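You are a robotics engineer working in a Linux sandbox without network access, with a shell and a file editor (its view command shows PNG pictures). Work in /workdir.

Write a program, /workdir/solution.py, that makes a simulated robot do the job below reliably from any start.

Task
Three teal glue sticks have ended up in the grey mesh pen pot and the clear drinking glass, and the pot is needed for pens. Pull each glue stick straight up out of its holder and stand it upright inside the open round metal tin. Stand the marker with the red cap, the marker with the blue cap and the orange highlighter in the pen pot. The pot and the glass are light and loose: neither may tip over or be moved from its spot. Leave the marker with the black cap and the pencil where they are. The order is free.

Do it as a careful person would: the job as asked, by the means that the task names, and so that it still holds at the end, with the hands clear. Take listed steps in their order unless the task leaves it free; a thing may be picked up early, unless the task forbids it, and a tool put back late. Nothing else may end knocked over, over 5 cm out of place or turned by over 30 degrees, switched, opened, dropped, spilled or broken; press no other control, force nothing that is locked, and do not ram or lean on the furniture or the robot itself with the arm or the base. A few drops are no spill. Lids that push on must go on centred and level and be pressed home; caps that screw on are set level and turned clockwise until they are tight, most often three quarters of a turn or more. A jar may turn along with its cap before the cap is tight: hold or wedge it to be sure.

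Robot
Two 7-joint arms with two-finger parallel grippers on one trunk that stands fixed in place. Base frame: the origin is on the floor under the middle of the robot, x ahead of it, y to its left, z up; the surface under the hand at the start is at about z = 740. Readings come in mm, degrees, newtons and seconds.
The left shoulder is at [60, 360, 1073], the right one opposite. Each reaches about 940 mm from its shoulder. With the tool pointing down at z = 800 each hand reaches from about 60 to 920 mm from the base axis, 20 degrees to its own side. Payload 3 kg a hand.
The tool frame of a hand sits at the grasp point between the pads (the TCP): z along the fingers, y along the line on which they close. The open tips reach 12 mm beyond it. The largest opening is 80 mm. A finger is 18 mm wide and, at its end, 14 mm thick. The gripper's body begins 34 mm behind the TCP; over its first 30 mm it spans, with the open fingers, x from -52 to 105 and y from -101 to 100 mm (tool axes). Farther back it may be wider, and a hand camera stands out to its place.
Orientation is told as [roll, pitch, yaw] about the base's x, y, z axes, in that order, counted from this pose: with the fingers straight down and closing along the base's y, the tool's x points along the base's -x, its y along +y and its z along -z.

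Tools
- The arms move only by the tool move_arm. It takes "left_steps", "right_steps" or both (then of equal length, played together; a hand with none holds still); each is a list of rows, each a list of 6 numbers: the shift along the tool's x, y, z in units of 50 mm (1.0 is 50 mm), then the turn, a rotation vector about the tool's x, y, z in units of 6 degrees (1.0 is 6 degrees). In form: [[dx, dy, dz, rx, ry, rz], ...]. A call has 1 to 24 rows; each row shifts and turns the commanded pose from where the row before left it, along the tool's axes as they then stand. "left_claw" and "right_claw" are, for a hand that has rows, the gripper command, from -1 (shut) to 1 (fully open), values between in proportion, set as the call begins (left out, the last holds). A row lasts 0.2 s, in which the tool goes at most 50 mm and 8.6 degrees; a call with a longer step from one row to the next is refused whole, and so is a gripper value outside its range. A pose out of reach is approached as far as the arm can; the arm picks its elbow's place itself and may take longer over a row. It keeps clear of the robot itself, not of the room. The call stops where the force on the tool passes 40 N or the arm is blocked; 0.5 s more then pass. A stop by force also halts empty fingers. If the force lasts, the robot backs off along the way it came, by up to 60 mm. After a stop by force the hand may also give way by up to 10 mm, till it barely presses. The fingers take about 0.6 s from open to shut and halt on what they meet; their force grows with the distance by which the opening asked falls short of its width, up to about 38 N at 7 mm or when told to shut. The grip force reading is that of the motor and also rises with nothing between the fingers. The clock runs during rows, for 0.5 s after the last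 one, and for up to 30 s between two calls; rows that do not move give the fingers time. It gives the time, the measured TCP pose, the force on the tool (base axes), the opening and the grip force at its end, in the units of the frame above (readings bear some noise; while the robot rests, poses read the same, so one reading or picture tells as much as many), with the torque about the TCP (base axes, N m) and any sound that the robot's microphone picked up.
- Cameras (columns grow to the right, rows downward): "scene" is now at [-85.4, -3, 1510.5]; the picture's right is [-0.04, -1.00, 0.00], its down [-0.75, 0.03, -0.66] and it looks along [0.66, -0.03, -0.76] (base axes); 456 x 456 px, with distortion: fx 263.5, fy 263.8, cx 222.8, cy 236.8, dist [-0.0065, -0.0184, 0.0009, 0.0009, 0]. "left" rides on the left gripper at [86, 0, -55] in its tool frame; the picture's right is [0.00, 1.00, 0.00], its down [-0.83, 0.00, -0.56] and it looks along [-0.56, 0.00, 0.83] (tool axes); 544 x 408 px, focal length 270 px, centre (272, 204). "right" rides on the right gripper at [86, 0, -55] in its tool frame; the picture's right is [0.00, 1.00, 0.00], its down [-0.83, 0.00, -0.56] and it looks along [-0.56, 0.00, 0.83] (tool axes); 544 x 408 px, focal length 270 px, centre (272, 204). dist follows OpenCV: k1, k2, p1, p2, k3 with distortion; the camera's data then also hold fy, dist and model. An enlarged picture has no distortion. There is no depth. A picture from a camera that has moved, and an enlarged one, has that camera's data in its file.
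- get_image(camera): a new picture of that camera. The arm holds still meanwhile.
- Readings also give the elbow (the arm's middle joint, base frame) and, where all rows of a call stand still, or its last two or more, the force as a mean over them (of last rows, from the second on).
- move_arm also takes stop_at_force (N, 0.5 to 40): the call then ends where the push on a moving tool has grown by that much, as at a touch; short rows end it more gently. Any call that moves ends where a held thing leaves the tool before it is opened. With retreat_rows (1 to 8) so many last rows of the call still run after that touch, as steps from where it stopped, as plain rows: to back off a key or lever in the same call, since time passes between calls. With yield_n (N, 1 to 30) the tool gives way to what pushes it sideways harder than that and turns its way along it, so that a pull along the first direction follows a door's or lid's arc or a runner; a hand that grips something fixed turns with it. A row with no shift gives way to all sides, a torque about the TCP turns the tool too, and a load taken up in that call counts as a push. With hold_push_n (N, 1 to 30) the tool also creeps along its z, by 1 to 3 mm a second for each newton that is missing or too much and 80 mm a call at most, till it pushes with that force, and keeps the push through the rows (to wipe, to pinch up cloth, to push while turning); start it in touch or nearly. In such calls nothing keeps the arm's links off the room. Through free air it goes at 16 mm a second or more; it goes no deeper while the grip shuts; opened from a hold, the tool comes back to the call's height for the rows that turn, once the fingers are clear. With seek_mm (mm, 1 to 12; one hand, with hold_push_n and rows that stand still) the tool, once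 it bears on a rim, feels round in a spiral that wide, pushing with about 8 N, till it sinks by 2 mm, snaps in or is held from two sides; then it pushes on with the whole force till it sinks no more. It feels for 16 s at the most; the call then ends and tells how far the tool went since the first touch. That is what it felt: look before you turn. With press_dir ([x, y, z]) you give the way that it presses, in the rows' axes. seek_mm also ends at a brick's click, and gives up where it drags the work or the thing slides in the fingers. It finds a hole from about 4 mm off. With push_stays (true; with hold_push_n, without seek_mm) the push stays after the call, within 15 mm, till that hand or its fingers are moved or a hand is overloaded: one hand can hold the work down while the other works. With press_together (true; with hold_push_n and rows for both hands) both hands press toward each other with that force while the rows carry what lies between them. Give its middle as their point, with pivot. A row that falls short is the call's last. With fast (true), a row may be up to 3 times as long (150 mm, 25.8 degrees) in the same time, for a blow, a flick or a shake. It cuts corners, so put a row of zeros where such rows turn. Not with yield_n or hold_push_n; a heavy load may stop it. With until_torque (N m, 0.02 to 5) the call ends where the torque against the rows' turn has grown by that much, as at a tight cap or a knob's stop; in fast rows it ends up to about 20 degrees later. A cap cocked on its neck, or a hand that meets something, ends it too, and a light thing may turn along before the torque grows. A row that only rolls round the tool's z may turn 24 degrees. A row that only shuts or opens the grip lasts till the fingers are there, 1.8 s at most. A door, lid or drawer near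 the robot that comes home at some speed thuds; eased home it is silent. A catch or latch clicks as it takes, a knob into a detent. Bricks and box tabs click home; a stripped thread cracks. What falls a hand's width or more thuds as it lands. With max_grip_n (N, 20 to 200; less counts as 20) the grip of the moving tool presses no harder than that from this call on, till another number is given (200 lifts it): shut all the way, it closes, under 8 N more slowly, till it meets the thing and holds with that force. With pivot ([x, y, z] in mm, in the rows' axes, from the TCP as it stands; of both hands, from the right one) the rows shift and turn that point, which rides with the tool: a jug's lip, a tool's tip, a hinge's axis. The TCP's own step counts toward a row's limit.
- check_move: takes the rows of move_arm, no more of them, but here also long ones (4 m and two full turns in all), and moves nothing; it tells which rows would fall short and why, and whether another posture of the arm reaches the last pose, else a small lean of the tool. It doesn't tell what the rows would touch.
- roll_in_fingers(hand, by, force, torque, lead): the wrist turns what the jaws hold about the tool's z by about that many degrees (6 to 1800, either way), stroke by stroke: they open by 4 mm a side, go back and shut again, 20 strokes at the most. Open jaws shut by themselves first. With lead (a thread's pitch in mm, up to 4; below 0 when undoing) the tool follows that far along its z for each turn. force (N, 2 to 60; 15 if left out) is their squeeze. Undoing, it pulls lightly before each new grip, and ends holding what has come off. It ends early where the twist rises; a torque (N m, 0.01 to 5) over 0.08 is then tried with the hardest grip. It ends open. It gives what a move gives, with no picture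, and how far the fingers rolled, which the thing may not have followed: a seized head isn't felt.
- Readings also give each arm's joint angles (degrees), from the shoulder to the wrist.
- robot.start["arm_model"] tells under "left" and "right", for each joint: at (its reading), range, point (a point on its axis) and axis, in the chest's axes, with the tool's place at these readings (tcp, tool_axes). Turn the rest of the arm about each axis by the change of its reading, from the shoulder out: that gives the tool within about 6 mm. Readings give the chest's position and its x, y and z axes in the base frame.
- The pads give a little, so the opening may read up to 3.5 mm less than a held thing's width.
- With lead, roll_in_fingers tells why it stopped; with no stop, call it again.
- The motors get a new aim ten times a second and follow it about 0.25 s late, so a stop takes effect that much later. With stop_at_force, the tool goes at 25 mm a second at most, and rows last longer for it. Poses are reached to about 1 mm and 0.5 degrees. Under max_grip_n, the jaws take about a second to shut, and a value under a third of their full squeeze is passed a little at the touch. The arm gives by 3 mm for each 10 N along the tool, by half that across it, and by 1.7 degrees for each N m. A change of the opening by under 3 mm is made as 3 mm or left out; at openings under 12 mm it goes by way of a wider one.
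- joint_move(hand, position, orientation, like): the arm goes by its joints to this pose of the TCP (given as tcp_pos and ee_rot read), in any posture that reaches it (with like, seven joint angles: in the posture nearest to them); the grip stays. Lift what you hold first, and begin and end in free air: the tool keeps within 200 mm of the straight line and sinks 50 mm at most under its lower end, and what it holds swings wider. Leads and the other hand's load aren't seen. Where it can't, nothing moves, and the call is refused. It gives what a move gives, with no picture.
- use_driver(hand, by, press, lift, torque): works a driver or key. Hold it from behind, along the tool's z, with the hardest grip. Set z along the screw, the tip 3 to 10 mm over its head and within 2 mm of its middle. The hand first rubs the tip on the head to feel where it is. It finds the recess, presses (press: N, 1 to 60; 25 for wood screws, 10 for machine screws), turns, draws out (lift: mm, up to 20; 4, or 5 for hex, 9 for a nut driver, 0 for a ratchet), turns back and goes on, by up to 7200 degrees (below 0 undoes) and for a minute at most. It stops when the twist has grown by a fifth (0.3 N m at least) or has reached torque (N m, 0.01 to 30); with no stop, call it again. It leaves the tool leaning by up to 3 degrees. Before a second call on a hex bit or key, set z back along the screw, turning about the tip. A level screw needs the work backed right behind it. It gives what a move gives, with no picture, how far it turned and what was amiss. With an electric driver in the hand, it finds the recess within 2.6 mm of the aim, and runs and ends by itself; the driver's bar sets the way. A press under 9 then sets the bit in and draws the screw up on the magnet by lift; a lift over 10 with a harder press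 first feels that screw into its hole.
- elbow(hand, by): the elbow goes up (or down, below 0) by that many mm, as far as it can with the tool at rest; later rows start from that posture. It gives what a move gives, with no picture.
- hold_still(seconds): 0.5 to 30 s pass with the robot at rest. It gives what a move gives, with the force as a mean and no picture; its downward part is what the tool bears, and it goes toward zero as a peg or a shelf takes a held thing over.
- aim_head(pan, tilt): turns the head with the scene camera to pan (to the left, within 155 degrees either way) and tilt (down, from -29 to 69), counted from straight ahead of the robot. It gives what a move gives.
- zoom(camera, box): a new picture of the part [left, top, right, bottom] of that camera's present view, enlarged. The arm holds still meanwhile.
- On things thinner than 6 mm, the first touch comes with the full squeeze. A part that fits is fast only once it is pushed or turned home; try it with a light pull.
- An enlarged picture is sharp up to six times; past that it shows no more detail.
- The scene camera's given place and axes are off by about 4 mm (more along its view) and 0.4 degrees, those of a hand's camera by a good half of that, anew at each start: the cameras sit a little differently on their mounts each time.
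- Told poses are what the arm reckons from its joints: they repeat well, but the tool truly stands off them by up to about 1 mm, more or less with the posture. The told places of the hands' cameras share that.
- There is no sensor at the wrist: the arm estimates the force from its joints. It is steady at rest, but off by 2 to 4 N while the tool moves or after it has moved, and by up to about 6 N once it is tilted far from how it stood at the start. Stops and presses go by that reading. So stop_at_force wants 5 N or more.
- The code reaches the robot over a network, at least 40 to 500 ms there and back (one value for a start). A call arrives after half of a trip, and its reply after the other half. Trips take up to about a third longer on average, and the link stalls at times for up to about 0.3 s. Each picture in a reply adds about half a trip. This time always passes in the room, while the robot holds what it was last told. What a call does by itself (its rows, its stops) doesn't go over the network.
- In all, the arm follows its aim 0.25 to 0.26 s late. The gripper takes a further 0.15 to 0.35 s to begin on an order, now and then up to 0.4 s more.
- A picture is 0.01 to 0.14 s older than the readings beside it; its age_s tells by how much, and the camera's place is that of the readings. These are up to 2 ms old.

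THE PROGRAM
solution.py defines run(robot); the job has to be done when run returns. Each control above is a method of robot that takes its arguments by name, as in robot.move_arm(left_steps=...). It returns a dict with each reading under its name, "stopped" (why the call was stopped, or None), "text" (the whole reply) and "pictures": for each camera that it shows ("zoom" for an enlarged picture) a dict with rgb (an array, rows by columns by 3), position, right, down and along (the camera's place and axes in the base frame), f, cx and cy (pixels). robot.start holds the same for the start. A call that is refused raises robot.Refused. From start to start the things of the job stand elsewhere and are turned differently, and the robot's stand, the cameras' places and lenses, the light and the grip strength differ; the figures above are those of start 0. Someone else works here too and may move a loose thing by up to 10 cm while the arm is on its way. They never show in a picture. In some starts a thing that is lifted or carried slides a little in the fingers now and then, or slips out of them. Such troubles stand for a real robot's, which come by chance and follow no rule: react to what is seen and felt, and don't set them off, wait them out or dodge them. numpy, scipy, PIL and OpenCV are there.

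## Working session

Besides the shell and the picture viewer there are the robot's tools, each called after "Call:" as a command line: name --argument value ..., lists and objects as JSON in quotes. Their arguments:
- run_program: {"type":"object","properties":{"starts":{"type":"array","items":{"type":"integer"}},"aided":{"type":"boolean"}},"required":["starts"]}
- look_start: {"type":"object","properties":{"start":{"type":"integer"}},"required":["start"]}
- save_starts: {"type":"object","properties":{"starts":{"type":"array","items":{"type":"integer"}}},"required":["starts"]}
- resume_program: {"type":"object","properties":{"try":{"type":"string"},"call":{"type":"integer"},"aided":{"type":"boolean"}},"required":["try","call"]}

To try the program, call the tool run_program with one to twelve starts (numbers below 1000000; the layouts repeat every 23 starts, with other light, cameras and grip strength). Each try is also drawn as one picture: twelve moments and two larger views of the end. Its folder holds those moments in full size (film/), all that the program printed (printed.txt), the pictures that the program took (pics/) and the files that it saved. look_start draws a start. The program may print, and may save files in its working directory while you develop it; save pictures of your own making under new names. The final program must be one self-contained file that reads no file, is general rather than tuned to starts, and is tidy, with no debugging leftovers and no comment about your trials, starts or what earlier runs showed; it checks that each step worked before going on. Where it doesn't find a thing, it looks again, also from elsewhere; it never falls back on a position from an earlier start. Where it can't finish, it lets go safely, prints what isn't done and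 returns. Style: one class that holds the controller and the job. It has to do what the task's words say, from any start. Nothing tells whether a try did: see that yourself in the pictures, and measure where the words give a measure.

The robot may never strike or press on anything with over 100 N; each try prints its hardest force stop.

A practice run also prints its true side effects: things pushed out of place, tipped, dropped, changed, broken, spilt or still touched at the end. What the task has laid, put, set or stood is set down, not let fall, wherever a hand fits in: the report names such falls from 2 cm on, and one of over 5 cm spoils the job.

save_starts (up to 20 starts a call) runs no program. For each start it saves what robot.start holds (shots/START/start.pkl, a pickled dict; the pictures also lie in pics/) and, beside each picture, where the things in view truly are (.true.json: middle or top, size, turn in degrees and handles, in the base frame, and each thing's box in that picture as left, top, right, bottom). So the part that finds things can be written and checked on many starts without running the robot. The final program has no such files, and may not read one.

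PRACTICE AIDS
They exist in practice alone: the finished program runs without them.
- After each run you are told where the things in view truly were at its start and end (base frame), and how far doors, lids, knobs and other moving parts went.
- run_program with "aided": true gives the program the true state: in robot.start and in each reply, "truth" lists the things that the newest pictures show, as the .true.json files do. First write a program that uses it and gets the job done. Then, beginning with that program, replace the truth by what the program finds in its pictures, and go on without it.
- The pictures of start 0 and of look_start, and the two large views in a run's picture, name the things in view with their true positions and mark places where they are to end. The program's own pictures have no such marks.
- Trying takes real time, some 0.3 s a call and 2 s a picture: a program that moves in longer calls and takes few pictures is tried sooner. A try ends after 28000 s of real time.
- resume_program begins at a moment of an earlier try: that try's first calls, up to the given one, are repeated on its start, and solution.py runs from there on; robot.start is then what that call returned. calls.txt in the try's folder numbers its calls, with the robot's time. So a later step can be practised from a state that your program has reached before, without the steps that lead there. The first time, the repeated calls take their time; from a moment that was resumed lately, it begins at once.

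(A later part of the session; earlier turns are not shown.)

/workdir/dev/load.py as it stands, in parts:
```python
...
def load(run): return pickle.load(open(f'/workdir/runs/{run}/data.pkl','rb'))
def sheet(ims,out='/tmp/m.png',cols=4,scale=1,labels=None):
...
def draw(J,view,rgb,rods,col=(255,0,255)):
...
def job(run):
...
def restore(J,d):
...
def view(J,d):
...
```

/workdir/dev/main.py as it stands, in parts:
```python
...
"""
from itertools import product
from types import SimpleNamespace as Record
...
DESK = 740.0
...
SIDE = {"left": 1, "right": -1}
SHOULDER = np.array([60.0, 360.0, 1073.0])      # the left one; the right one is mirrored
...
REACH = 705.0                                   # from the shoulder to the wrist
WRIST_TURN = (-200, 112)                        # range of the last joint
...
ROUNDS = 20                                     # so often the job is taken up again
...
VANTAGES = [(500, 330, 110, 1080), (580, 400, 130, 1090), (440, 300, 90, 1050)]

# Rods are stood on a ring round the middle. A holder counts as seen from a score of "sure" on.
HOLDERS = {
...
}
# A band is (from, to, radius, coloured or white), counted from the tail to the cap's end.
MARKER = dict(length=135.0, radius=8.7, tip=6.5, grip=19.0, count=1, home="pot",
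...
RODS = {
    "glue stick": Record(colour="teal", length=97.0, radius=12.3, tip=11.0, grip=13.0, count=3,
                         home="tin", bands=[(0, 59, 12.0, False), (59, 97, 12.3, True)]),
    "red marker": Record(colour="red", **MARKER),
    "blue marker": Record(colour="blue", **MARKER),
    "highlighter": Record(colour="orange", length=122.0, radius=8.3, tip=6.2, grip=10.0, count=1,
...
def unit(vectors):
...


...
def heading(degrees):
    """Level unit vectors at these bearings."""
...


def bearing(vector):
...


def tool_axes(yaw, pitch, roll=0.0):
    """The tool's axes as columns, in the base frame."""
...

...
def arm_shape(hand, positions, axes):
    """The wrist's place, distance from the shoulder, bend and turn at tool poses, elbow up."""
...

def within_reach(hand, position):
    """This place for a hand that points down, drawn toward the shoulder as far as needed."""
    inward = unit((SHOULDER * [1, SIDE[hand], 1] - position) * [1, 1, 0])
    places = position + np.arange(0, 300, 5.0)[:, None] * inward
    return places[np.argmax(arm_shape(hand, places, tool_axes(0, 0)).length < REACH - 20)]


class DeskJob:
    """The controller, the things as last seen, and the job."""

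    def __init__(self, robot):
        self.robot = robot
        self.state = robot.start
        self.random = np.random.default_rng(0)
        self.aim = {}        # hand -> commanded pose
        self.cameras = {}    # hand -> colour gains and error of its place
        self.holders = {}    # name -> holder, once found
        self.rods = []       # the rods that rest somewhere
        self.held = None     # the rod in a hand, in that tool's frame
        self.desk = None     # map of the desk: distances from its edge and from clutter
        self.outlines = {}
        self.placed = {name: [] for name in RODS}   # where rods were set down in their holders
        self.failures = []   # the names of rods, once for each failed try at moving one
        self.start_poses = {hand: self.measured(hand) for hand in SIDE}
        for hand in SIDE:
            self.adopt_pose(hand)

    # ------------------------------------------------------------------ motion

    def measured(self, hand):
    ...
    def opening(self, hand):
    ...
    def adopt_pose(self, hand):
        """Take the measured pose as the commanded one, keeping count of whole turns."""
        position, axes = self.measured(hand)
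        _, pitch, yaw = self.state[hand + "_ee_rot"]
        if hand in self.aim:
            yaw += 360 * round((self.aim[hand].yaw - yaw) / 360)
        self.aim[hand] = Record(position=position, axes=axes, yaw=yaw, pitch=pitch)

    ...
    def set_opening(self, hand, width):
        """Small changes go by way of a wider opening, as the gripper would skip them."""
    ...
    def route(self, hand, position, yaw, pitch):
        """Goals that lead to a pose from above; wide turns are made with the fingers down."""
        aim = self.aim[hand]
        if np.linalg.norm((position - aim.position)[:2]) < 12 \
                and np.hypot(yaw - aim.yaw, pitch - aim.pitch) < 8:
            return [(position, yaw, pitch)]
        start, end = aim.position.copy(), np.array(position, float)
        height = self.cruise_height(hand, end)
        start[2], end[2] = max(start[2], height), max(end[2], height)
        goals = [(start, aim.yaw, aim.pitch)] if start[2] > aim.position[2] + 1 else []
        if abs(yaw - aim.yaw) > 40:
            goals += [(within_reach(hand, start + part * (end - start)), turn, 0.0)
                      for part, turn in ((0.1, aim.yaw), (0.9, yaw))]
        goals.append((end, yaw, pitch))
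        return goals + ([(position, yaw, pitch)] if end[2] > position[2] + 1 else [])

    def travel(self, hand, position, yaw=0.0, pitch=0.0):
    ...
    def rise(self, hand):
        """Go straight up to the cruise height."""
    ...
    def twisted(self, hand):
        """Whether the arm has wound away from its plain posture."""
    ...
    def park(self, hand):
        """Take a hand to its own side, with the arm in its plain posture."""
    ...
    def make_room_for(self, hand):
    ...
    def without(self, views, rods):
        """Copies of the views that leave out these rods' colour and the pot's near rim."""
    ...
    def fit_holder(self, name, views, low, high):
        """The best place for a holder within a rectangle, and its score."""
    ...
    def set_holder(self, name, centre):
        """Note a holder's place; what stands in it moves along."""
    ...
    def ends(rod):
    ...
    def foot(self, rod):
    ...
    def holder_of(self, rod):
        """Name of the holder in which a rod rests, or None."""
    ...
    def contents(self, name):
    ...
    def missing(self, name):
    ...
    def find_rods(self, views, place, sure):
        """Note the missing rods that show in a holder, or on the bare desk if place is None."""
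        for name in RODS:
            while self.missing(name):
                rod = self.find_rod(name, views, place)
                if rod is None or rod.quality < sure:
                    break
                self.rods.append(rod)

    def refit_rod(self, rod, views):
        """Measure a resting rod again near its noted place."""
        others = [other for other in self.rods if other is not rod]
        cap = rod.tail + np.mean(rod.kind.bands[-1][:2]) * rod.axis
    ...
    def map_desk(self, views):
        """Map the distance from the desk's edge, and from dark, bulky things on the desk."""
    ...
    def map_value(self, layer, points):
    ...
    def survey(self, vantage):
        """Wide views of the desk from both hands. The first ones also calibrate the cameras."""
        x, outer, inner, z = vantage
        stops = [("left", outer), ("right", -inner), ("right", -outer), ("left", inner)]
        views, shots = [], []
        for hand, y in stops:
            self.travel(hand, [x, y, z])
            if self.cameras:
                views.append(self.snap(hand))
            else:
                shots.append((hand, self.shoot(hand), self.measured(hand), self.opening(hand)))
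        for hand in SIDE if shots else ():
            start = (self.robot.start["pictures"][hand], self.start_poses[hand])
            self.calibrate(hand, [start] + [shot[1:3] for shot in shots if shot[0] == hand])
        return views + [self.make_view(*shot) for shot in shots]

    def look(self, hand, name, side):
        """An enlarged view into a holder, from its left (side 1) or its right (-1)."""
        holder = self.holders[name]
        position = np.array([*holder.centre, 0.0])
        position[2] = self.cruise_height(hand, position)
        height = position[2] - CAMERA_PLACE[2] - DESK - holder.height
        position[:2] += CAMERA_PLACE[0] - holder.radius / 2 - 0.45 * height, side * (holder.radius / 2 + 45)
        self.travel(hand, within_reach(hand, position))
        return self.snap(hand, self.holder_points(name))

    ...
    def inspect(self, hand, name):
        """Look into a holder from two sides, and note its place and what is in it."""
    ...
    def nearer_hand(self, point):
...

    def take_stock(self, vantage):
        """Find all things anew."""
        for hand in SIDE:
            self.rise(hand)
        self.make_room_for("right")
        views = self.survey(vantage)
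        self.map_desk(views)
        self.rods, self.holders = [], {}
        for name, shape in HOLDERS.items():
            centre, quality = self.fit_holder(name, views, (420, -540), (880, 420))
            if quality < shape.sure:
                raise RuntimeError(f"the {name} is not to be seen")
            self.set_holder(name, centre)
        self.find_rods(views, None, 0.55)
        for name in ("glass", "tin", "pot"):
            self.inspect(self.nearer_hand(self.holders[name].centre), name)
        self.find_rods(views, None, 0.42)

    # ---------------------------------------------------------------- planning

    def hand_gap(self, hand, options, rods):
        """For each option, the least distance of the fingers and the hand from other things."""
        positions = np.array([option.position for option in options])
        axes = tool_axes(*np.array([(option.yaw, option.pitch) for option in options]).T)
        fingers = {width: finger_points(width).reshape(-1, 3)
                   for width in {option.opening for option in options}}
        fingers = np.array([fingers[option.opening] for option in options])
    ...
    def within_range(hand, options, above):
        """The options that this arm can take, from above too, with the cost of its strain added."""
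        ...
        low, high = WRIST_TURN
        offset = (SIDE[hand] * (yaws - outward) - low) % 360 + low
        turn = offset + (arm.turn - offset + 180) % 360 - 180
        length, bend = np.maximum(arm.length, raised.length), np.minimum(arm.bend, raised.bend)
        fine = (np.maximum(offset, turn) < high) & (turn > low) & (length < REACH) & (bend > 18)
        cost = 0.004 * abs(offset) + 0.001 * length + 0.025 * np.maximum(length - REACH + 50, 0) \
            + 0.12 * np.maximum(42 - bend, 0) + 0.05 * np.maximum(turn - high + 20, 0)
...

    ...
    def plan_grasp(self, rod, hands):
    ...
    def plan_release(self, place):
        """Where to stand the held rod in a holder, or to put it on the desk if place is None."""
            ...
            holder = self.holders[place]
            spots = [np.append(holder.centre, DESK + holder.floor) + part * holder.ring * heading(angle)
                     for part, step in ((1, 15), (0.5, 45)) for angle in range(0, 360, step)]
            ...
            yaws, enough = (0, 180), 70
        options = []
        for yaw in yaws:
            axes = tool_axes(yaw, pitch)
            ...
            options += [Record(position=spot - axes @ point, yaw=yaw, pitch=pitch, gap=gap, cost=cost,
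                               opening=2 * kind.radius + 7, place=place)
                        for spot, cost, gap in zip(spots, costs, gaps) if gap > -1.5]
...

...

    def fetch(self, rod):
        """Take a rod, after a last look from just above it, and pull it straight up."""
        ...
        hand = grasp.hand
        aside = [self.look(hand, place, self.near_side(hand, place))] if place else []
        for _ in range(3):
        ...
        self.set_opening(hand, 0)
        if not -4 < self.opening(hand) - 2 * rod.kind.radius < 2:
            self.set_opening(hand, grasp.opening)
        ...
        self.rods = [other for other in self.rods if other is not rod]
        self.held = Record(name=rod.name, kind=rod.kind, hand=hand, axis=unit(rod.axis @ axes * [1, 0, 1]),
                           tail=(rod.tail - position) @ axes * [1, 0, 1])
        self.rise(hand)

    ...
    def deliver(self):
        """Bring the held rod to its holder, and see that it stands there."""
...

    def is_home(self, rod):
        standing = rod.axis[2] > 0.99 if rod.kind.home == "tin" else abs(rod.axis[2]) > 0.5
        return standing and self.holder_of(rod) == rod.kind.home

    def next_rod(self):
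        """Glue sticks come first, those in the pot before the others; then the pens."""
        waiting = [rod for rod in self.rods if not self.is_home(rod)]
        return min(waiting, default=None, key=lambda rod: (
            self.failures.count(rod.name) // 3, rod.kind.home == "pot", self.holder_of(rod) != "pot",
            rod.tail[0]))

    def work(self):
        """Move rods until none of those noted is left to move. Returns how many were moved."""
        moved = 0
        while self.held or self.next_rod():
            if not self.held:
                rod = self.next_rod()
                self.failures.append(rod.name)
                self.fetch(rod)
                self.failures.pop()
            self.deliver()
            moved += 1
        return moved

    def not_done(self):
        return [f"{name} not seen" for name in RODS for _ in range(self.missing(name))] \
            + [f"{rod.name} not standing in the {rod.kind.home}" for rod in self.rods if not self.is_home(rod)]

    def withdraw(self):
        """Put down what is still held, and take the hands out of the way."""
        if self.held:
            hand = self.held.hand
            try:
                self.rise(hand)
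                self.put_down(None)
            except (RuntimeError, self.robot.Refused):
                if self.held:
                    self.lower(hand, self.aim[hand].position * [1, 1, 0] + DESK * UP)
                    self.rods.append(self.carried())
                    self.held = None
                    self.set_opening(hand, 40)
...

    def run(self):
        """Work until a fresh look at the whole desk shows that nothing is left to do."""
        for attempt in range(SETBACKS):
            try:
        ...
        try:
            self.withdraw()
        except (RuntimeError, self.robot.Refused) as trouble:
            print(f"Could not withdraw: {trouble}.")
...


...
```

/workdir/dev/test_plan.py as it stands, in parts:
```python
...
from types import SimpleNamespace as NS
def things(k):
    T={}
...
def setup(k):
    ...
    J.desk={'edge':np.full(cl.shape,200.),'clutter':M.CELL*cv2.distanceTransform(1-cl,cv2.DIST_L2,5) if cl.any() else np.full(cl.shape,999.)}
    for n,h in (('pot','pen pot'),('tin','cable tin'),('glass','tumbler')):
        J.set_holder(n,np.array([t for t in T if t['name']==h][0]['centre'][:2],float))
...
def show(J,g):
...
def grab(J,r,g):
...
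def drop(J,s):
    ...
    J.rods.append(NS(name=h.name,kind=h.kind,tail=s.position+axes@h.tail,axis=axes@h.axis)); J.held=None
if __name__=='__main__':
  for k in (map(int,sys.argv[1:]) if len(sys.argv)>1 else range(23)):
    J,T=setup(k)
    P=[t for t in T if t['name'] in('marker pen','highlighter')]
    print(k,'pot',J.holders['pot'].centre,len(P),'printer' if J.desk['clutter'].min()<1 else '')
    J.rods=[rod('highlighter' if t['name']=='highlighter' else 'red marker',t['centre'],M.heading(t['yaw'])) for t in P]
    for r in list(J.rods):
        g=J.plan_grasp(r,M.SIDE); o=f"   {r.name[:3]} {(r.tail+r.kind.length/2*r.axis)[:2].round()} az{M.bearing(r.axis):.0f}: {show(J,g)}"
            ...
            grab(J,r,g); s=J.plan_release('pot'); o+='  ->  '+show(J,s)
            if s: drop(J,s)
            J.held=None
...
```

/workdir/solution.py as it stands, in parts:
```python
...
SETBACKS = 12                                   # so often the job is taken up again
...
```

```bash
cd /workdir/dev; python3 - <<'E'
s=open('main.py').read()
def rep(a,b,cnt=1):
    global s
    assert s.count(a)==cnt,(s.count(a),a)
    s=s.replace(a,b)
def between(a,b,new):
    global s
    i=s.index(a); j=s.index(b,i)
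    s=s[:i]+new+s[j:]
between('def within_reach(','class DeskJob:','''def within_reach(hand, position, yaw=0.0):
    """A pose with the fingers down that the arm can take, as near as may be to this one."""
    outward = unit((position - SHOULDER * [1, SIDE[hand], 1]) * [1, 1, 0])
    places = position - np.arange(0, 300, 5.0)[:, None] * outward
    place = places[np.argmax(arm_shape(hand, places, tool_axes(0, 0)).length < REACH - 20)]
    turn = np.clip(SIDE[hand] * (yaw - bearing(outward)), WRIST_TURN[0] + 5, WRIST_TURN[1] - 5)
    return place, bearing(outward) + SIDE[hand] * turn, 0.0


''')
between('''            goals += [(within_reach''','''        goals.append((end, yaw, pitch))''','''            goals += [within_reach(hand, start + part * (end - start), turn)
                      for part, turn in ((0.1, aim.yaw), (0.9, yaw))]
''')
rep('self.travel(hand, within_reach(hand, position))','self.travel(hand, *within_reach(hand, position))')
between('''        offset = (SIDE[hand] * (yaws''','''        cost = 0.004''','''        offset = (SIDE[hand] * (yaws - outward) - low) % 360 + low
        turn = offset + (arm.turn - offset + 180) % 360 - 180
        length, bend = np.maximum(arm.length, raised.length), np.minimum(arm.bend, raised.bend)
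        fine = (low < turn) & (turn < high) & (length < REACH) & (bend > 18)
''')
open('main.py','w').write(s)
s=open('test_plan.py').read()
between("    xs,ys=","    for n,h in","""    pot=np.array([t for t in T if t['name']=='pen pot'][0]['centre'][:2])
    sh=((pot-[740,-50])/M.CELL).astype(int)
    J.desk={'edge':np.full(DESK0['edge'].shape,200.),'clutter':np.roll(DESK0['clutter'],sh,(0,1))}
""")
s=s.replace("def things","from load import load\nDESK0=load('010_start0')['desk']\ndef things")
open('test_plan.py','w').write(s)
E
python3 test_plan.py
```

```text
0 pot [740. -50.] 3 printer
   red [652.  79.] az-124: l y56 p30 gap12.0 c0.9 L625 b57 t48  ->  l y-80 p-60 gap5.8 c0.0 L653 b46 t-120
   hig [599. 368.] az81: l y81 p30 gap12.0 c0.8 L523 b47 t37  ->  l y-80 p-60 gap5.9 c0.6 L634 b47 t-125
   red [710. 292.] az7: l y7 p22 gap12.0 c2.7 L701 b80 t9  ->  l y-50 p-68 gap3.8 c3.7 L611 b29 t-154
1 pot [690.  50.] 3 printer
   red [559.  76.] az-131: l y-131 p30 gap12.0 c1.3 L510 b38 t-45  ->  l y-70 p-60 gap5.8 c-0.1 L568 b43 t-136
   hig [649. 388.] az39: l y39 p30 gap12.0 c0.8 L650 b74 t22  ->  l y-70 p-60 gap5.9 c0.5 L550 b45 t-139
   red [608. 226.] az88: l y88 p30 gap12.0 c1.4 L500 b38 t44  ->  l y-50 p-60 gap3.7 c3.5 L534 b30 t-152
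2 pot [740. -50.] 3 printer
   red [779.  71.] az-73: l y107 p30 gap12.0 c2.2 L632 b33 t82  ->  l y-80 p-60 gap5.8 c0.0 L653 b46 t-120
   hig [682.  66.] az82: l y82 p30 gap12.0 c1.0 L597 b42 t61  ->  l y-80 p-60 gap5.9 c0.6 L634 b47 t-125
   red [672. 314.] az-47: l y-47 p30 gap12.0 c1.0 L662 b74 t-27  ->  l y-60 p-60 gap0.8 c3.5 L605 b28 t-137
3 pot [640.   0.] 3 printer
   red [516. -18.] az122: r y122 p30 gap12.0 c0.8 L539 b47 t-41  ->  r y100 p-60 gap5.8 c0.1 L597 b62 t-132
   hig [619. 134.] az-159: l y21 p30 gap12.0 c0.8 L653 b73 t26  ->  l y-80 p-60 gap5.9 c0.5 L537 b48 t-140
   red [662. 370.] az-37: l y-37 p30 gap12.0 c0.8 L657 b75 t-23  ->  l y-50 p-60 gap3.7 c3.9 L522 b28 t-159
4 pot [690.   0.] 3 printer
   red [575.  -5.] az145: r y145 p30 gap12.0 c1.7 L536 b36 t-53  ->  r y100 p-60 gap5.6 c0.2 L640 b65 t-126
   hig [537. 286.] az120: l y-60 p30 gap12.0 c0.7 L525 b55 t-23  ->  l y-80 p-60 gap5.9 c1.7 L562 b47 t-136
   red [658. 230.] az119: l y-61 p30 gap12.0 c0.8 L650 b71 t-30  ->  l y-100 p-60 gap0.8 c0.2 L640 b65 t-126
5 pot [740. -50.] 3 printer
   red [598. -21.] az-123: l y-123 p0 gap6.3 c13.8 L583 b35 t-87  ->  NONE
   hig [612. 170.] az-99: l y-99 p30 gap12.0 c0.8 L563 b51 t-41  ->  l y-80 p-60 gap5.9 c0.0 L653 b46 t-121
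   red [663. 367.] az-90: l y90 p30 gap12.0 c0.9 L560 b47 t45  ->  l y-80 p-60 gap5.8 c0.6 L633 b47 t-124
6 pot [690.   0.] 3 printer
   red [557.  13.] az68: l y-112 p22 gap8.9 c1.6 L575 b47 t-46  ->  l y-70 p-68 gap5.8 c-0.1 L582 b47 t-141
   hig [674. 394.] az35: l y35 p22 gap11.8 c1.6 L652 b67 t21  ->  l y-70 p-68 gap6.2 c0.5 L563 b49 t-144
   red [728. 275.] az118: l y-62 p30 gap12.0 c2.0 L698 b79 t-38  ->  l y-50 p-60 gap3.7 c4.0 L558 b26 t-153
7 pot [740.   0.] 3 printer
   red [652.  53.] az72: l y72 p30 gap12.0 c1.0 L595 b46 t56  ->  l y-80 p-60 gap5.8 c0.0 L638 b49 t-123
   hig [627. 265.] az-120: l y60 p30 gap12.0 c0.8 L577 b56 t36  ->  l y-80 p-60 gap5.9 c0.6 L619 b50 t-127
   red [733. 233.] az-69: l y-69 p30 gap12.0 c2.1 L702 b79 t-41  ->  l y-50 p-60 gap3.7 c4.0 L592 b24 t-147
8 pot [640.  50.] 3 printer
   red [510.  33.] az-10: r y170 p30 gap12.0 c3.0 L481 b25 t-46  ->  r y100 p-60 gap5.8 c0.1 L612 b60 t-129
   hig [506. 184.] az170: r y170 p30 gap12.0 c1.9 L586 b35 t-66  ->  r y70 p-60 gap5.7 c2.0 L534 b38 t-144
   red [583. 441.] az-53: l y-53 p30 gap12.0 c0.8 L549 b55 t-30  ->  l y-70 p-60 gap5.8 c0.5 L508 b44 t-144
9 pot [690. -50.] 3 printer
   red [561. 100.] az-48: r y132 p30 gap12.0 c0.9 L629 b54 t-54  ->  r y110 p-60 gap5.8 c0.2 L657 b77 t-128
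   hig [618. 251.] az-51: l y-51 p30 gap10.3 c0.8 L624 b69 t-23  ->  l y-80 p-60 gap5.9 c0.6 L594 b46 t-132
   red [701. 165.] az-96: l y-96 p30 gap10.3 c0.9 L644 b60 t-48  ->  l y-60 p-60 gap0.8 c3.5 L572 b29 t-145
10 pot [690.   0.] 3 printer
   red [576. -91.] az1: l y-179 p30 gap12.0 c3.5 L540 b21 t-63  ->  l y-80 p-60 gap5.8 c-0.0 L597 b48 t-131
   hig [608. 266.] az-118: l y62 p30 gap12.0 c0.8 L555 b53 t36  ->  l y-80 p-60 gap5.9 c0.6 L578 b49 t-134
   red [734. 429.] az113: l y113 p30 gap12.0 c1.1 L588 b41 t59  ->  l y-50 p-60 gap3.7 c4.0 L558 b26 t-153
11 pot [640.  50.] 3 printer
   red [576. 243.] az-151: l y29 p30 gap12.0 c0.7 L581 b63 t22  ->  l y-80 p-60 gap5.8 c-0.1 L541 b50 t-138
   hig [647. 449.] az-49: l y-49 p30 gap12.0 c0.8 L619 b64 t-33  ->  l y-70 p-60 gap5.9 c0.5 L509 b45 t-144
   red [702. 295.] az-90: l y-90 p30 gap12.0 c0.9 L609 b54 t-48  ->  l y-50 p-60 gap3.7 c3.5 L496 b32 t-158
12 pot [690.  50.] 3 printer
   red [567. 135.] az-78: l y102 p30 gap12.0 c2.9 L450 b26 t40  ->  l y-70 p-60 gap5.8 c-0.1 L568 b43 t-136
   hig [538. 314.] az-77: l y-77 p30 gap12.0 c0.7 L487 b47 t-29  ->  l y-70 p-60 gap5.9 c0.5 L550 b45 t-139
   red [694. 189.] az151: l y-209 p0 gap12.0 c14.5 L568 b33 t166  ->  NONE
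13 pot [690.  50.] 3 printer
   red [551.  90.] az-100: l y80 p30 gap11.7 c1.9 L484 b34 t43  ->  l y-70 p-60 gap5.8 c-0.1 L568 b43 t-136
   hig [679. 349.] az14: l y14 p30 gap12.0 c1.9 L699 b87 t10  ->  l y-70 p-60 gap5.9 c0.5 L550 b45 t-139
   red [659. 194.] az31: l y31 p30 gap12.0 c1.0 L663 b74 t29  ->  l y-50 p-60 gap3.7 c3.5 L534 b30 t-152
14 pot [690.   0.] 3 printer
   red [550.  82.] az-70: r y110 p30 gap12.0 c1.0 L659 b67 t-43  ->  r y100 p-60 gap5.8 c0.4 L638 b64 t-126
   hig [661. 170.] az64: l y64 p30 gap12.0 c0.9 L602 b54 t46  ->  l y-70 p-60 gap5.1 c2.1 L551 b40 t-140
   red [695. 385.] az104: l y-76 p30 gap12.0 c0.9 L614 b57 t-45  ->  l y-80 p-60 gap0.5 c0.0 L598 b47 t-130
15 pot [690.   0.] 3 printer
   red [621.  17.] az96: r y96 p30 gap10.4 c1.7 L686 b74 t-41  ->  r y90 p-60 gap5.8 c0.0 L616 b56 t-128
   hig [564. 347.] az96: l y-84 p30 gap12.0 c0.8 L487 b44 t-34  ->  l y-80 p-60 gap5.9 c0.6 L578 b49 t-134
   red [629. 377.] az113: l y-67 p30 gap12.0 c0.8 L573 b55 t-36  ->  l y-50 p-60 gap3.7 c4.0 L558 b26 t-153
16 pot [690.   0.] 3 printer
   red [521. -27.] az-89: r y91 p30 gap12.0 c0.8 L598 b62 t-30  ->  r y80 p-60 gap5.8 c-0.0 L597 b48 t-131
   hig [611. 110.] az29: l y29 p30 gap8.4 c0.8 L637 b68 t32  ->  l y-80 p-60 gap5.9 c0.6 L578 b49 t-134
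   red [649. 400.] az-178: l y2 p22 gap12.0 c1.4 L641 b67 t-1  ->  l y-40 p-68 gap5.7 c3.5 L556 b32 t-170
17 pot [690. -50.] 3 printer
   red [653.  97.] az-134: l y46 p30 gap12.0 c0.9 L644 b64 t43  ->  l y-80 p-60 gap5.8 c-0.0 L613 b45 t-128
   hig [534. 363.] az93: l y-87 p30 gap12.0 c1.0 L451 b40 t-31  ->  l y-80 p-60 gap5.9 c0.6 L594 b46 t-132
   red [705. 348.] az63: l y-117 p30 gap12.0 c2.0 L543 b33 t-56  ->  l y-60 p-60 gap0.8 c3.5 L572 b29 t-145
18 pot [690.  50.] 3 printer
   red [ 531. -169.] az-89: r y-89 p30 gap3.5 c2.1 L436 b31 t36  ->  r y100 p-60 gap5.8 c0.1 L654 b63 t-123
   hig [647. 287.] az-41: l y-41 p30 gap12.0 c0.8 L654 b75 t-21  ->  l y-70 p-60 gap5.9 c0.5 L550 b45 t-139
   red [679. 416.] az-20: l y-20 p30 gap12.0 c1.7 L691 b84 t-17  ->  l y-50 p-60 gap3.7 c3.5 L534 b30 t-152
19 pot [640.   0.] 3 printer
   red [502.  99.] az-99: r y81 p30 gap12.0 c1.8 L695 b84 t-24  ->  r y80 p-60 gap5.8 c-0.1 L557 b47 t-137
   hig [598. 365.] az169: l y-11 p30 gap9.6 c0.7 L621 b72 t-6  ->  l y-80 p-60 gap5.9 c0.5 L537 b48 t-140
   red [701. 280.] az-93: l y-93 p30 gap12.0 c0.9 L606 b53 t-49  ->  l y-50 p-60 gap3.7 c3.9 L522 b28 t-159
20 pot [690.  50.] 3 printer
   red [558. 218.] az100: l y-80 p30 gap12.0 c0.7 L534 b53 t-30  ->  l y-70 p-60 gap5.8 c-0.1 L568 b43 t-136
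   hig [698. 327.] az-67: l y-67 p30 gap12.0 c0.9 L648 b67 t-39  ->  l y-70 p-60 gap5.9 c0.5 L550 b45 t-139
   red [582. 335.] az-179: l y1 p30 gap12.0 c0.6 L605 b70 t2  ->  l y-50 p-60 gap3.7 c3.5 L534 b30 t-152Traceback (most recent call last):
  File "/workdir/dev/test_plan.py", line 36, in <module>
    J,T=setup(k)
        ~~~~~^^^
  File "/workdir/dev/test_plan.py", line 20, in setup
    J.set_holder(n,np.array([t for t in T if t['name']==h][0]['centre'][:2],float))
                            ~~~~~~~~~~~~~~~~~~~~~~~~~~~~~~^^^
IndexError: list index out of range
```

```bash
cd /workdir/dev; python3 - <<'E'
s=open('main.py').read()
def rep(a,b,cnt=1):
    global s
    assert s.count(a)==cnt,(s.count(a),a)
    s=s.replace(a,b)
def between(a,b,new):
    global s
    i=s.index(a); j=s.index(b,i)
    s=s[:i]+new+s[j:]
between('# Rods are stood on a ring','# A band is','''# Rods are stood on a ring round the middle, by choice at the bearings of the slots, one after
# another. A holder counts as seen from a score of "sure" on.
HOLDERS = {
    "tin": Record(bore=76.0, radius=80.0, height=70.0, floor=4.0, sure=0.35,
                  ring=33.0, slots=(0, 120, 240)),
    "pot": Record(bore=36.0, radius=40.0, height=98.0, floor=4.0, sure=0.28,
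                  ring=21.5, slots=(245, 5, 125)),
    "glass": Record(bore=35.5, radius=39.5, height=92.0, floor=12.0, sure=0.15),
}
''')
between('''            spots = [np.append(holder.centre''','''        options = []
        for yaw in yaws''','''            middle = np.append(holder.centre, DESK + holder.floor)
            slot = holder.slots[min(len(self.contents(place)), 2)]
            spots = [middle + part * holder.ring * heading(slot + angle)
                     for part, step in ((1, 15), (0.5, 45)) for angle in range(0, 360, step)]
            costs = [0.06 * np.linalg.norm(spot - spots[0]) for spot in spots]
            yaws, enough = range(-150, 151, 10), min(holder.bore - holder.ring - kind.radius, 14)
        else:
            if abs(pitch) > 40:
                pitch, point, rest = pitch - 90 * np.sign(pitch), (foot + top) / 2, kind.radius
            spots = [np.array([x, y, DESK + rest])
                     for x, y in product(range(520, 681, 40), range(-440, 441, 40))
                     if self.map_value("edge", np.array([x, y])) > 90]
            costs = [0.02 * abs(spot[1] - self.holders[kind.home].centre[1]) + 3 * self.random.random()
                     for spot in spots]
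            yaws, enough = range(-180, 180, 45), 70
''')
open('main.py','w').write(s)
s=open('test_plan.py').read()
s=s.replace("J.set_holder(n,np.array([t for t in T if t['name']==h][0]['centre'][:2],float))","J.set_holder(n,np.array(([t['centre'][:2] for t in T if t['name']==h]+[pot+[-10,-350]])[0],float))")
s=s.replace("for r in list(J.rods):","for r in sorted(J.rods,key=lambda r:r.tail[1]):")
s=s.replace("            if s: drop(J,s)","""            if not s:
                s=J.plan_release(None); o+=f' lay {s.position.round()} '+show(J,s); drop(J,s); r=J.rods[-1]; g=J.plan_grasp(r,M.SIDE); o+=' again '+show(J,g); grab(J,r,g); s=J.plan_release('pot'); o+='  ->  '+show(J,s)
            if s: drop(J,s); S.append((s.gap,s.cost))""")
s=s.replace("if __name__=='__main__':\n","if __name__=='__main__':\n  S=[]\n  import os\n  if os.environ.get('SL'): M.HOLDERS['pot'].slots=eval(os.environ['SL'])\n")
s+="  S=np.array(S); print(np.percentile(S[:,0],[0,10,33,50]).round(1),np.percentile(S[:,1],[50,67,90,100]).round(1))\n"
open('test_plan.py','w').write(s)
E
(python3 test_plan.py > /tmp/a.txt &  SL="(-55,185,65)" python3 test_plan.py > /tmp/b.txt; wait); tail -n 1 /tmp/a.txt /tmp/b.txt; grep NONE /tmp/a.txt; head -12 /tmp/a.txt;  head -12 /tmp/b.txt; tail -9 /tmp/a.txt
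```

```text
==> /tmp/a.txt <==
[3.7 5.8 5.8 5.8] [0.9 0.9 1.4 2.5]

==> /tmp/b.txt <==
[0.8 5.8 5.8 5.8] [0.9 0.9 1.3 3. ]
   red [598. -21.] az-123: l y-123 p0 gap6.3 c13.8 L583 b35 t-87  ->  NONE lay [529.  -9. 753.] l y-45 p0 gap41.7 c3.4 L521 b27 t-7 again r y-45 p30 gap12.0 c0.8 L556 b49 t42  ->  r y70 p-60 gap5.8 c0.8 L579 b44 t-134
   red [694. 189.] az151: l y-209 p0 gap12.0 c14.5 L568 b33 t166  ->  NONE lay [689. 209. 753.] l y45 p0 gap41.7 c5.0 L570 b33 t59 again l y45 p30 gap12.0 c0.9 L658 b69 t37  ->  l y-80 p-60 gap5.8 c0.8 L563 b49 t-136
   red [618.  76.] az-176: l y4 p22 gap12.0 c12.7 L630 b63 t21  ->  NONE lay [529.  -9. 755.] l y-45 p22 gap34.7 c1.6 L599 b61 t-4 again r y-45 p30 gap12.0 c0.8 L556 b49 t42  ->  r y110 p-60 gap5.8 c1.9 L676 b80 t-126
0 pot [740. -50.] 3 printer
   red [652.  79.] az-124: l y56 p30 gap12.0 c0.9 L625 b57 t48  ->  l y-80 p-60 gap5.8 c0.9 L636 b44 t-124
   red [710. 292.] az7: l y7 p22 gap12.0 c2.7 L701 b80 t9  ->  l y-80 p-68 gap5.8 c1.2 L649 b52 t-128
   hig [599. 368.] az81: l y81 p30 gap12.0 c0.8 L523 b47 t37  ->  l y-70 p-60 gap5.9 c1.4 L608 b38 t-131
1 pot [690.  50.] 3 printer
   red [559.  76.] az-131: l y-131 p30 gap12.0 c1.3 L510 b38 t-45  ->  l y-80 p-60 gap5.8 c0.8 L563 b49 t-136
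   red [608. 226.] az88: l y88 p30 gap12.0 c1.4 L500 b38 t44  ->  l y-90 p-60 gap5.8 c0.9 L604 b59 t-131
   hig [649. 388.] az39: l y39 p30 gap12.0 c0.8 L650 b74 t22  ->  l y-70 p-60 gap5.9 c0.7 L536 b44 t-141
2 pot [740. -50.] 3 printer
   hig [682.  66.] az82: l y82 p30 gap12.0 c1.0 L597 b42 t61  ->  l y-80 p-60 gap5.9 c0.9 L636 b44 t-124
   red [779.  71.] az-73: l y107 p30 gap12.0 c2.2 L632 b33 t82  ->  l y-80 p-60 gap5.8 c1.2 L649 b47 t-121
   red [672. 314.] az-47: l y-47 p30 gap12.0 c1.0 L662 b74 t-27  ->  l y-70 p-60 gap5.8 c1.7 L610 b38 t-130
0 pot [740. -50.] 3 printer
   red [652.  79.] az-124: l y56 p30 gap12.0 c0.9 L625 b57 t48  ->  l y-80 p-60 gap5.8 c0.9 L651 b45 t-120
   red [710. 292.] az7: l y7 p22 gap12.0 c2.7 L701 b80 t9  ->  l y-80 p-68 gap5.8 c0.8 L619 b51 t-134
   hig [599. 368.] az81: l y81 p30 gap12.0 c0.8 L523 b47 t37  ->  l y-90 p-60 gap5.9 c1.0 L656 b56 t-121
1 pot [690.  50.] 3 printer
   red [559.  76.] az-131: l y-131 p30 gap12.0 c1.3 L510 b38 t-45  ->  l y-80 p-60 gap5.8 c0.8 L580 b50 t-133
   red [608. 226.] az88: l y88 p30 gap12.0 c1.4 L500 b38 t44  ->  l y-80 p-60 gap5.8 c0.8 L548 b50 t-138
   hig [649. 388.] az39: l y39 p30 gap12.0 c0.8 L650 b74 t22  ->  l y-90 p-60 gap5.9 c0.9 L590 b60 t-133
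2 pot [740. -50.] 3 printer
   hig [682.  66.] az82: l y82 p30 gap12.0 c1.0 L597 b42 t61  ->  l y-80 p-60 gap5.9 c0.9 L652 b45 t-121
   red [779.  71.] az-73: l y107 p30 gap12.0 c2.2 L632 b33 t82  ->  l y-80 p-60 gap5.8 c0.8 L620 b45 t-127
   red [672. 314.] az-47: l y-47 p30 gap12.0 c1.0 L662 b74 t-27  ->  l y-90 p-60 gap5.8 c1.0 L656 b56 t-121
21 pot [740. -50.] 3 printer
   red [ 582. -158.] az86: r y-94 p30 gap12.0 c2.3 L472 b31 t43  ->  r y70 p-60 gap5.8 c0.8 L579 b44 t-134
   red [787. 121.] az-93: l y87 p30 gap12.0 c1.4 L671 b52 t70  ->  l y-80 p-60 gap5.8 c1.2 L649 b47 t-121
   hig [721. 338.] az124: l y-56 p30 gap12.0 c1.7 L690 b77 t-36  ->  l y-70 p-60 gap5.9 c1.4 L608 b38 t-131
22 pot [740. -50.] 3 printer
   red [618.  76.] az-176: l y4 p22 gap12.0 c12.7 L630 b63 t21  ->  NONE lay [529.  -9. 755.] l y-45 p22 gap34.7 c1.6 L599 b61 t-4 again r y-45 p30 gap12.0 c0.8 L556 b49 t42  ->  r y110 p-60 gap5.8 c1.9 L676 b80 t-126
   red [689. 169.] az-39: l y-39 p22 gap12.0 c2.7 L700 b79 t-16  ->  l y-80 p-68 gap5.8 c1.2 L649 b52 t-128
   hig [640. 278.] az-22: l y-22 p30 gap12.0 c1.0 L667 b79 t-9  ->  l y-70 p-60 gap5.9 c1.4 L608 b38 t-131
[3.7 5.8 5.8 5.8] [0.9 0.9 1.4 2.5]
```

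```bash
cd /workdir/dev; python3 - <<'E'
s=open('main.py').read()
def rep(a,b,cnt=1):
    global s
    assert s.count(a)==cnt,(s.count(a),a)
    s=s.replace(a,b)
def between(a,b,new):
    global s
    i=s.index(a); j=s.index(b,i)
    s=s[:i]+new+s[j:]
between('    def take_stock(','    # ---------------------------------------------------------------- planning','''    def take_stock(self):
        """Find all things anew, looking again from elsewhere while any is missing."""
        for hand in SIDE:
            self.rise(hand)
        for hand in SIDE:
            if hand == "left" or self.twisted(hand):
                self.park(hand)
        self.rods, self.holders = [], {}
        for _ in VANTAGES:
            views = self.survey(next(self.vantages))
            self.map_desk(views)
            for name, shape in HOLDERS.items():
                if name not in self.holders:
                    centre, quality = self.fit_holder(name, views, (420, -540), (880, 420))
                    if quality >= shape.sure:
                        self.set_holder(name, centre)
            if len(self.holders) < len(HOLDERS):
                continue
            self.find_rods(views, None, 0.55)
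            for name in ("glass", "tin", "pot"):
                self.inspect(self.nearer_hand(self.holders[name].centre), name)
            if not any(map(self.missing, RODS)):
                return
        for name in HOLDERS.keys() - self.holders.keys():
            raise RuntimeError(f"the {name} is not to be seen")
        self.find_rods(views, None, 0.42)

''')
rep('''        self.outlines = {}
''','''        self.outlines = {}
        self.vantages = cycle(VANTAGES)
''')
rep('from itertools import product','from itertools import cycle, product')
rep('''        views, shots = [], []
        for hand, y in stops:''','''        views, shots = [], []
        self.make_room_for("right")
        for hand, y in stops:''')
rep('''        for hand in SIDE:
            if hand == "left" or self.twisted(hand):
                self.park(hand)
''','''        for hand in filter(self.twisted, SIDE):
            self.park(hand)
''')
between('    def fetch(self, rod):','        aside = [','''    def fetch(self, rod, grasp):
        """Take a rod, after a last look from just above it, and pull it straight up."""
        hand, place = grasp.hand, self.holder_of(rod)
''')
between('''        if not -4 < self.opening(hand)''','''        position, axes = self.measured(hand)
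        self.rods = [other''','''        width = self.opening(hand)
        if not -4 < width - 2 * rod.kind.radius < 3.5:
            self.set_opening(hand, grasp.opening)
            raise RuntimeError(f"the fingers did not close on the {rod.name}")
        self.placed[rod.name] = [self.foot(other) for other in self.rods
                                 if other.name == rod.name and self.is_home(other)]
''')
rep('''        self.held = Record(name=rod.name, kind=rod.kind, hand=hand, axis=unit(rod.axis @ axes * [1, 0, 1]),
                           tail=(rod.tail - position) @ axes * [1, 0, 1])
''','''        self.held = Record(name=rod.name, kind=rod.kind, hand=hand, width=max(width, 2 * rod.kind.radius),
                           tail=(rod.tail - position) @ axes * [1, 0, 1],
                           axis=unit(rod.axis @ axes * [1, 0, 1]))
''')
rep('opening=2 * kind.radius + 7, place=place','opening=held.width + 7, place=place')
rep('''        self.rods.append(rod)
        self.set_opening(hand, spot.opening)
''','''        self.rods.append(rod)
        if spot.place:
            self.placed[name].append(self.foot(rod))
        self.set_opening(hand, spot.opening)
''')
between('    def is_home(','    def withdraw(','''    def is_home(self, rod):
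        """Whether a rod stands in its holder, and was set down there rather than let fall."""
        home, spots = rod.kind.home, self.placed[rod.name]
        standing = rod.axis[2] > 0.99 if home == "tin" else abs(rod.axis[2]) > 0.5
        if not standing or self.holder_of(rod) != home:
            return False
        return sum(other.name == rod.name for other in self.contents(home)) <= len(spots) \\
            or any(np.linalg.norm(self.foot(rod) - spot) < 15 for spot in spots)

    def next_job(self):
        """The next rod that a hand can get at, and how. Pens wait till the pot is free for them."""
        taken = any(rod.kind.home != "pot" for rod in self.contents("pot"))
        waiting = [rod for rod in self.rods
                   if not self.is_home(rod) and not (taken and rod.kind.home == "pot")]
        waiting.sort(key=lambda rod: (self.failures.count(rod.name) // 4, rod.kind.home == "pot",
                                      self.holder_of(rod) != "pot", rod.tail[0] + rod.tail[1]))
        for rod in waiting:
            for hand in filter(self.twisted, SIDE):
                self.park(hand)
            grasp = self.plan_grasp(rod, SIDE)
            if grasp:
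                return rod, grasp
        return None

    def work(self):
        """Move rods until none of those noted can be moved. Returns whether any was."""
        moved = bool(self.held)
        if self.held:
            self.deliver()
        while job := self.next_job():
            self.failures.append(job[0].name)
            self.fetch(*job)
            self.deliver()
            self.failures.pop()
            moved = True
        return moved

    def not_done(self):
        return [f"{name} not seen" for name in RODS for _ in range(self.missing(name))] \\
            + [f"{rod.name} not stood in the {rod.kind.home}" for rod in self.rods if not self.is_home(rod)]

''')
between('''        for attempt in range(SETBACKS):''','''        try:
            self.withdraw()''','''        idle = 0
        for _ in range(ROUNDS):
            try:
                self.take_stock()
                idle = 0 if self.work() else idle + 1
                if idle > 2 or (idle and not self.not_done()):
                    break
            except (RuntimeError, self.robot.Refused) as trouble:
                print(f"Looking again: {trouble}.")
''')
open('main.py','w').write(s)
E
cat > test_see.py <<'E'
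import sys,copy,time,numpy as np
from load import *
import main as M
NM={'glue stick':'glue stick','highlighter':'highlighter','red marker':'marker pen','blue marker':'marker pen'}
RUNS=['010_start0']+['011_start%d'%i for i in (1,2,4,7,10,15,18,21)]
def tr(rod,truth):
    mid=rod.tail+rod.kind.length/2*rod.axis
    T=[t for t in truth if t['name']==NM[rod.name] and 'centre' in t]
    if not T: return None,None
    t=min(T,key=lambda t:np.linalg.norm(mid-t['centre'])); return t,mid-t['centre']
def fetch_cases(run):
    J,D=job(run); S=D['shots']
    for i,d in enumerate(S):
        if d['tag']!='fetch' or (i+1<len(S) and S[i+1]['tag']=='fetch'): continue
        restore(J,d)
        if not J.rods: continue
        rod=min(J.rods,key=lambda r:min(np.linalg.norm((e-d['pose'][0])[:2]) for e in J.ends(r)))
        place=J.holder_of(rod); side=[]
        if place:
            prev=[p for p in S[:i] if (p['tag']=='fetch' and p is S[i-1]) or p['tag']=='inspect '+place]
            side=[view(J,prev[-1])]
        v=view(J,d)
        rod=min(J.rods,key=lambda r:min(np.linalg.norm((e-d['pose'][0])[:2]) for e in J.ends(r)))
        yield J,d,rod,place,v,side
if __name__=='__main__':
  for run in (sys.argv[1:] or RUNS):
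    for J,d,rod,place,v,side in fetch_cases(run):
        if not place: continue
        o=f"{run[4:]} #{d['n']} {place} {rod.name[:4]}"
        for vs in ([v],[v]+side):
            r=copy.deepcopy(rod); keep=J.rods; J.rods=[r if x is rod else x for x in keep]
            try: J.refit_rod(r,vs); t,e=tr(r,d['truth']); o+=f" | e{e[:2].round(1)} lean {np.degrees(np.arccos(abs(r.axis[2]))):.0f}/{t['tilt']}"
            except RuntimeError as x: o+=' | FAIL'
            J.rods=keep
        print(o,flush=True)
E
python3 test_see.py
```

```text
start0 #25 pot glue | e[4.8 0.1] lean 7/0 | e[ 4.8 -0.7] lean 7/0
start0 #59 pot glue | e[0.7 0.7] lean 0/0 | e[0.4 0.4] lean 0/0
start0 #86 glass glue | e[0.9 0.4] lean 0/0 | e[0.6 0.5] lean 0/0
start0 #123 glass glue | e[1.3 0.4] lean 0/0 | e[1.  0.6] lean 0/0
start1 #31 pot glue | e[ 4.6 -5. ] lean 11/0 | e[ 4.3 -2. ] lean 6/0
start1 #67 pot glue | e[ 4.5 -5.3] lean 10/0 | e[ 4.8 -4.1] lean 7/0
start1 #103 pot glue | e[ 4.4 -4.7] lean 9/0 | e[ 4.7 -4.2] lean 9/0
start2 #27 pot glue | e[ 2.6 -0.4] lean 0/0 | e[ 1.5 -0.7] lean 0/0
start2 #63 pot glue | e[ 0.4 -0.3] lean 0/0 | e[ 0.1 -0.3] lean 0/0
start2 #97 glass glue | e[-0.1 -0.5] lean 0/0 | e[-0.3 -0.3] lean 0/0
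start4 #27 pot glue | e[ 2.4 -0.3] lean 0/0 | e[ 4.3 -2. ] lean 7/0
start4 #58 pot glue | e[ 0.5 -0.1] lean 0/0 | e[ 0.4 -0. ] lean 0/0
start4 #89 glass glue | e[0.3 0.3] lean 0/0 | e[-0.1 -0.1] lean 0/0
start7 #27 pot glue | e[2.5 0.1] lean 0/0 | e[ 0.3 -0.3] lean 0/0
start7 #60 pot glue | e[ 0.4 -0.2] lean 0/0 | e[ 0.1 -0.2] lean 0/0
start7 #92 glass glue | e[ 0.1 -0.3] lean 0/0 | e[ 0.4 -0.3] lean 0/0
start10 #27 pot glue | e[ 2.9 -1.2] lean 0/0 | e[ 3.9 -2.9] lean 7/0
start10 #57 pot glue | e[ 0.3 -0.9] lean 0/0 | e[ 0.2 -0.8] lean 0/0
start10 #96 pot glue | e[1.5 0.1] lean 0/0 | e[ 1.4 -0.2] lean 0/0
start10 #135 pot glue | e[ 1.  -0.4] lean 0/0 | e[ 1.  -0.8] lean 0/0
start10 #164 glass glue | e[-0.9 -0.6] lean 0/0 | e[-1.  -0.6] lean 0/0
start15 #30 pot glue | e[ 4.  -3.1] lean 10/0 | e[ 4.8 -1.7] lean 7/0
start15 #61 pot glue | e[1.7 0.3] lean 0/0 | e[ 4.5 -1.6] lean 7/0
start15 #94 pot glue | e[ 5.1 -0. ] lean 7/0 | e[ 4.8 -0.9] lean 7/0
start18 #28 pot glue | e[4.2 0.1] lean 7/0 | e[ 3.7 -0.7] lean 5/0
start18 #63 pot glue | e[ 4.8 -0.3] lean 7/0 | e[ 4.  -1.5] lean 6/0
start18 #96 pot glue | e[4.3 1.8] lean 7/0 | e[0.6 0.3] lean 0/0
start18 #133 pot glue | e[0.8 0.3] lean 0/0 | e[0.8 0.3] lean 0/0
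start18 #162 glass glue | e[0.5 0.1] lean 0/0 | e[ 0.3 -0.1] lean 0/0
start21 #30 pot glue | e[ 4.2 -3.1] lean 8/0 | e[ 4.  -2.7] lean 6/0
start21 #65 pot glue | e[ 4.4 -4.8] lean 11/0 | e[ 4.5 -3. ] lean 7/0
start21 #101 pot glue | e[ 5.1 -4. ] lean 9/0 | e[ 4.8 -2.6] lean 7/0
```

```bash
cd /workdir/dev; python3 - <<'E'
from test_see import *
ims=[];lab=[]
for run in ['010_start0','011_start1','011_start21']:
    J,d,rod,place,v,side=next(fetch_cases(run))
    others=[o for o in J.rods if o is not rod]
    r=copy.deepcopy(rod); keep=J.rods; J.rods=[r if x is rod else x for x in keep]; J.refit_rod(r,[v]); J.rods=keep
    im=draw(J,v,d['pic']['rgb'],[rod],(255,255,0)); im=draw(J,v,im,[r])
    w=J.without([v],others)[0]
    m=np.dstack([w.maps['teal']*255,w.maps['white']*255,(1-w.seen)*255])
    m=draw(J,v,m,[rod],(255,255,0))
    ims+=[im,m]
sheet(ims,cols=2)
E
```

```text
(no output)
```

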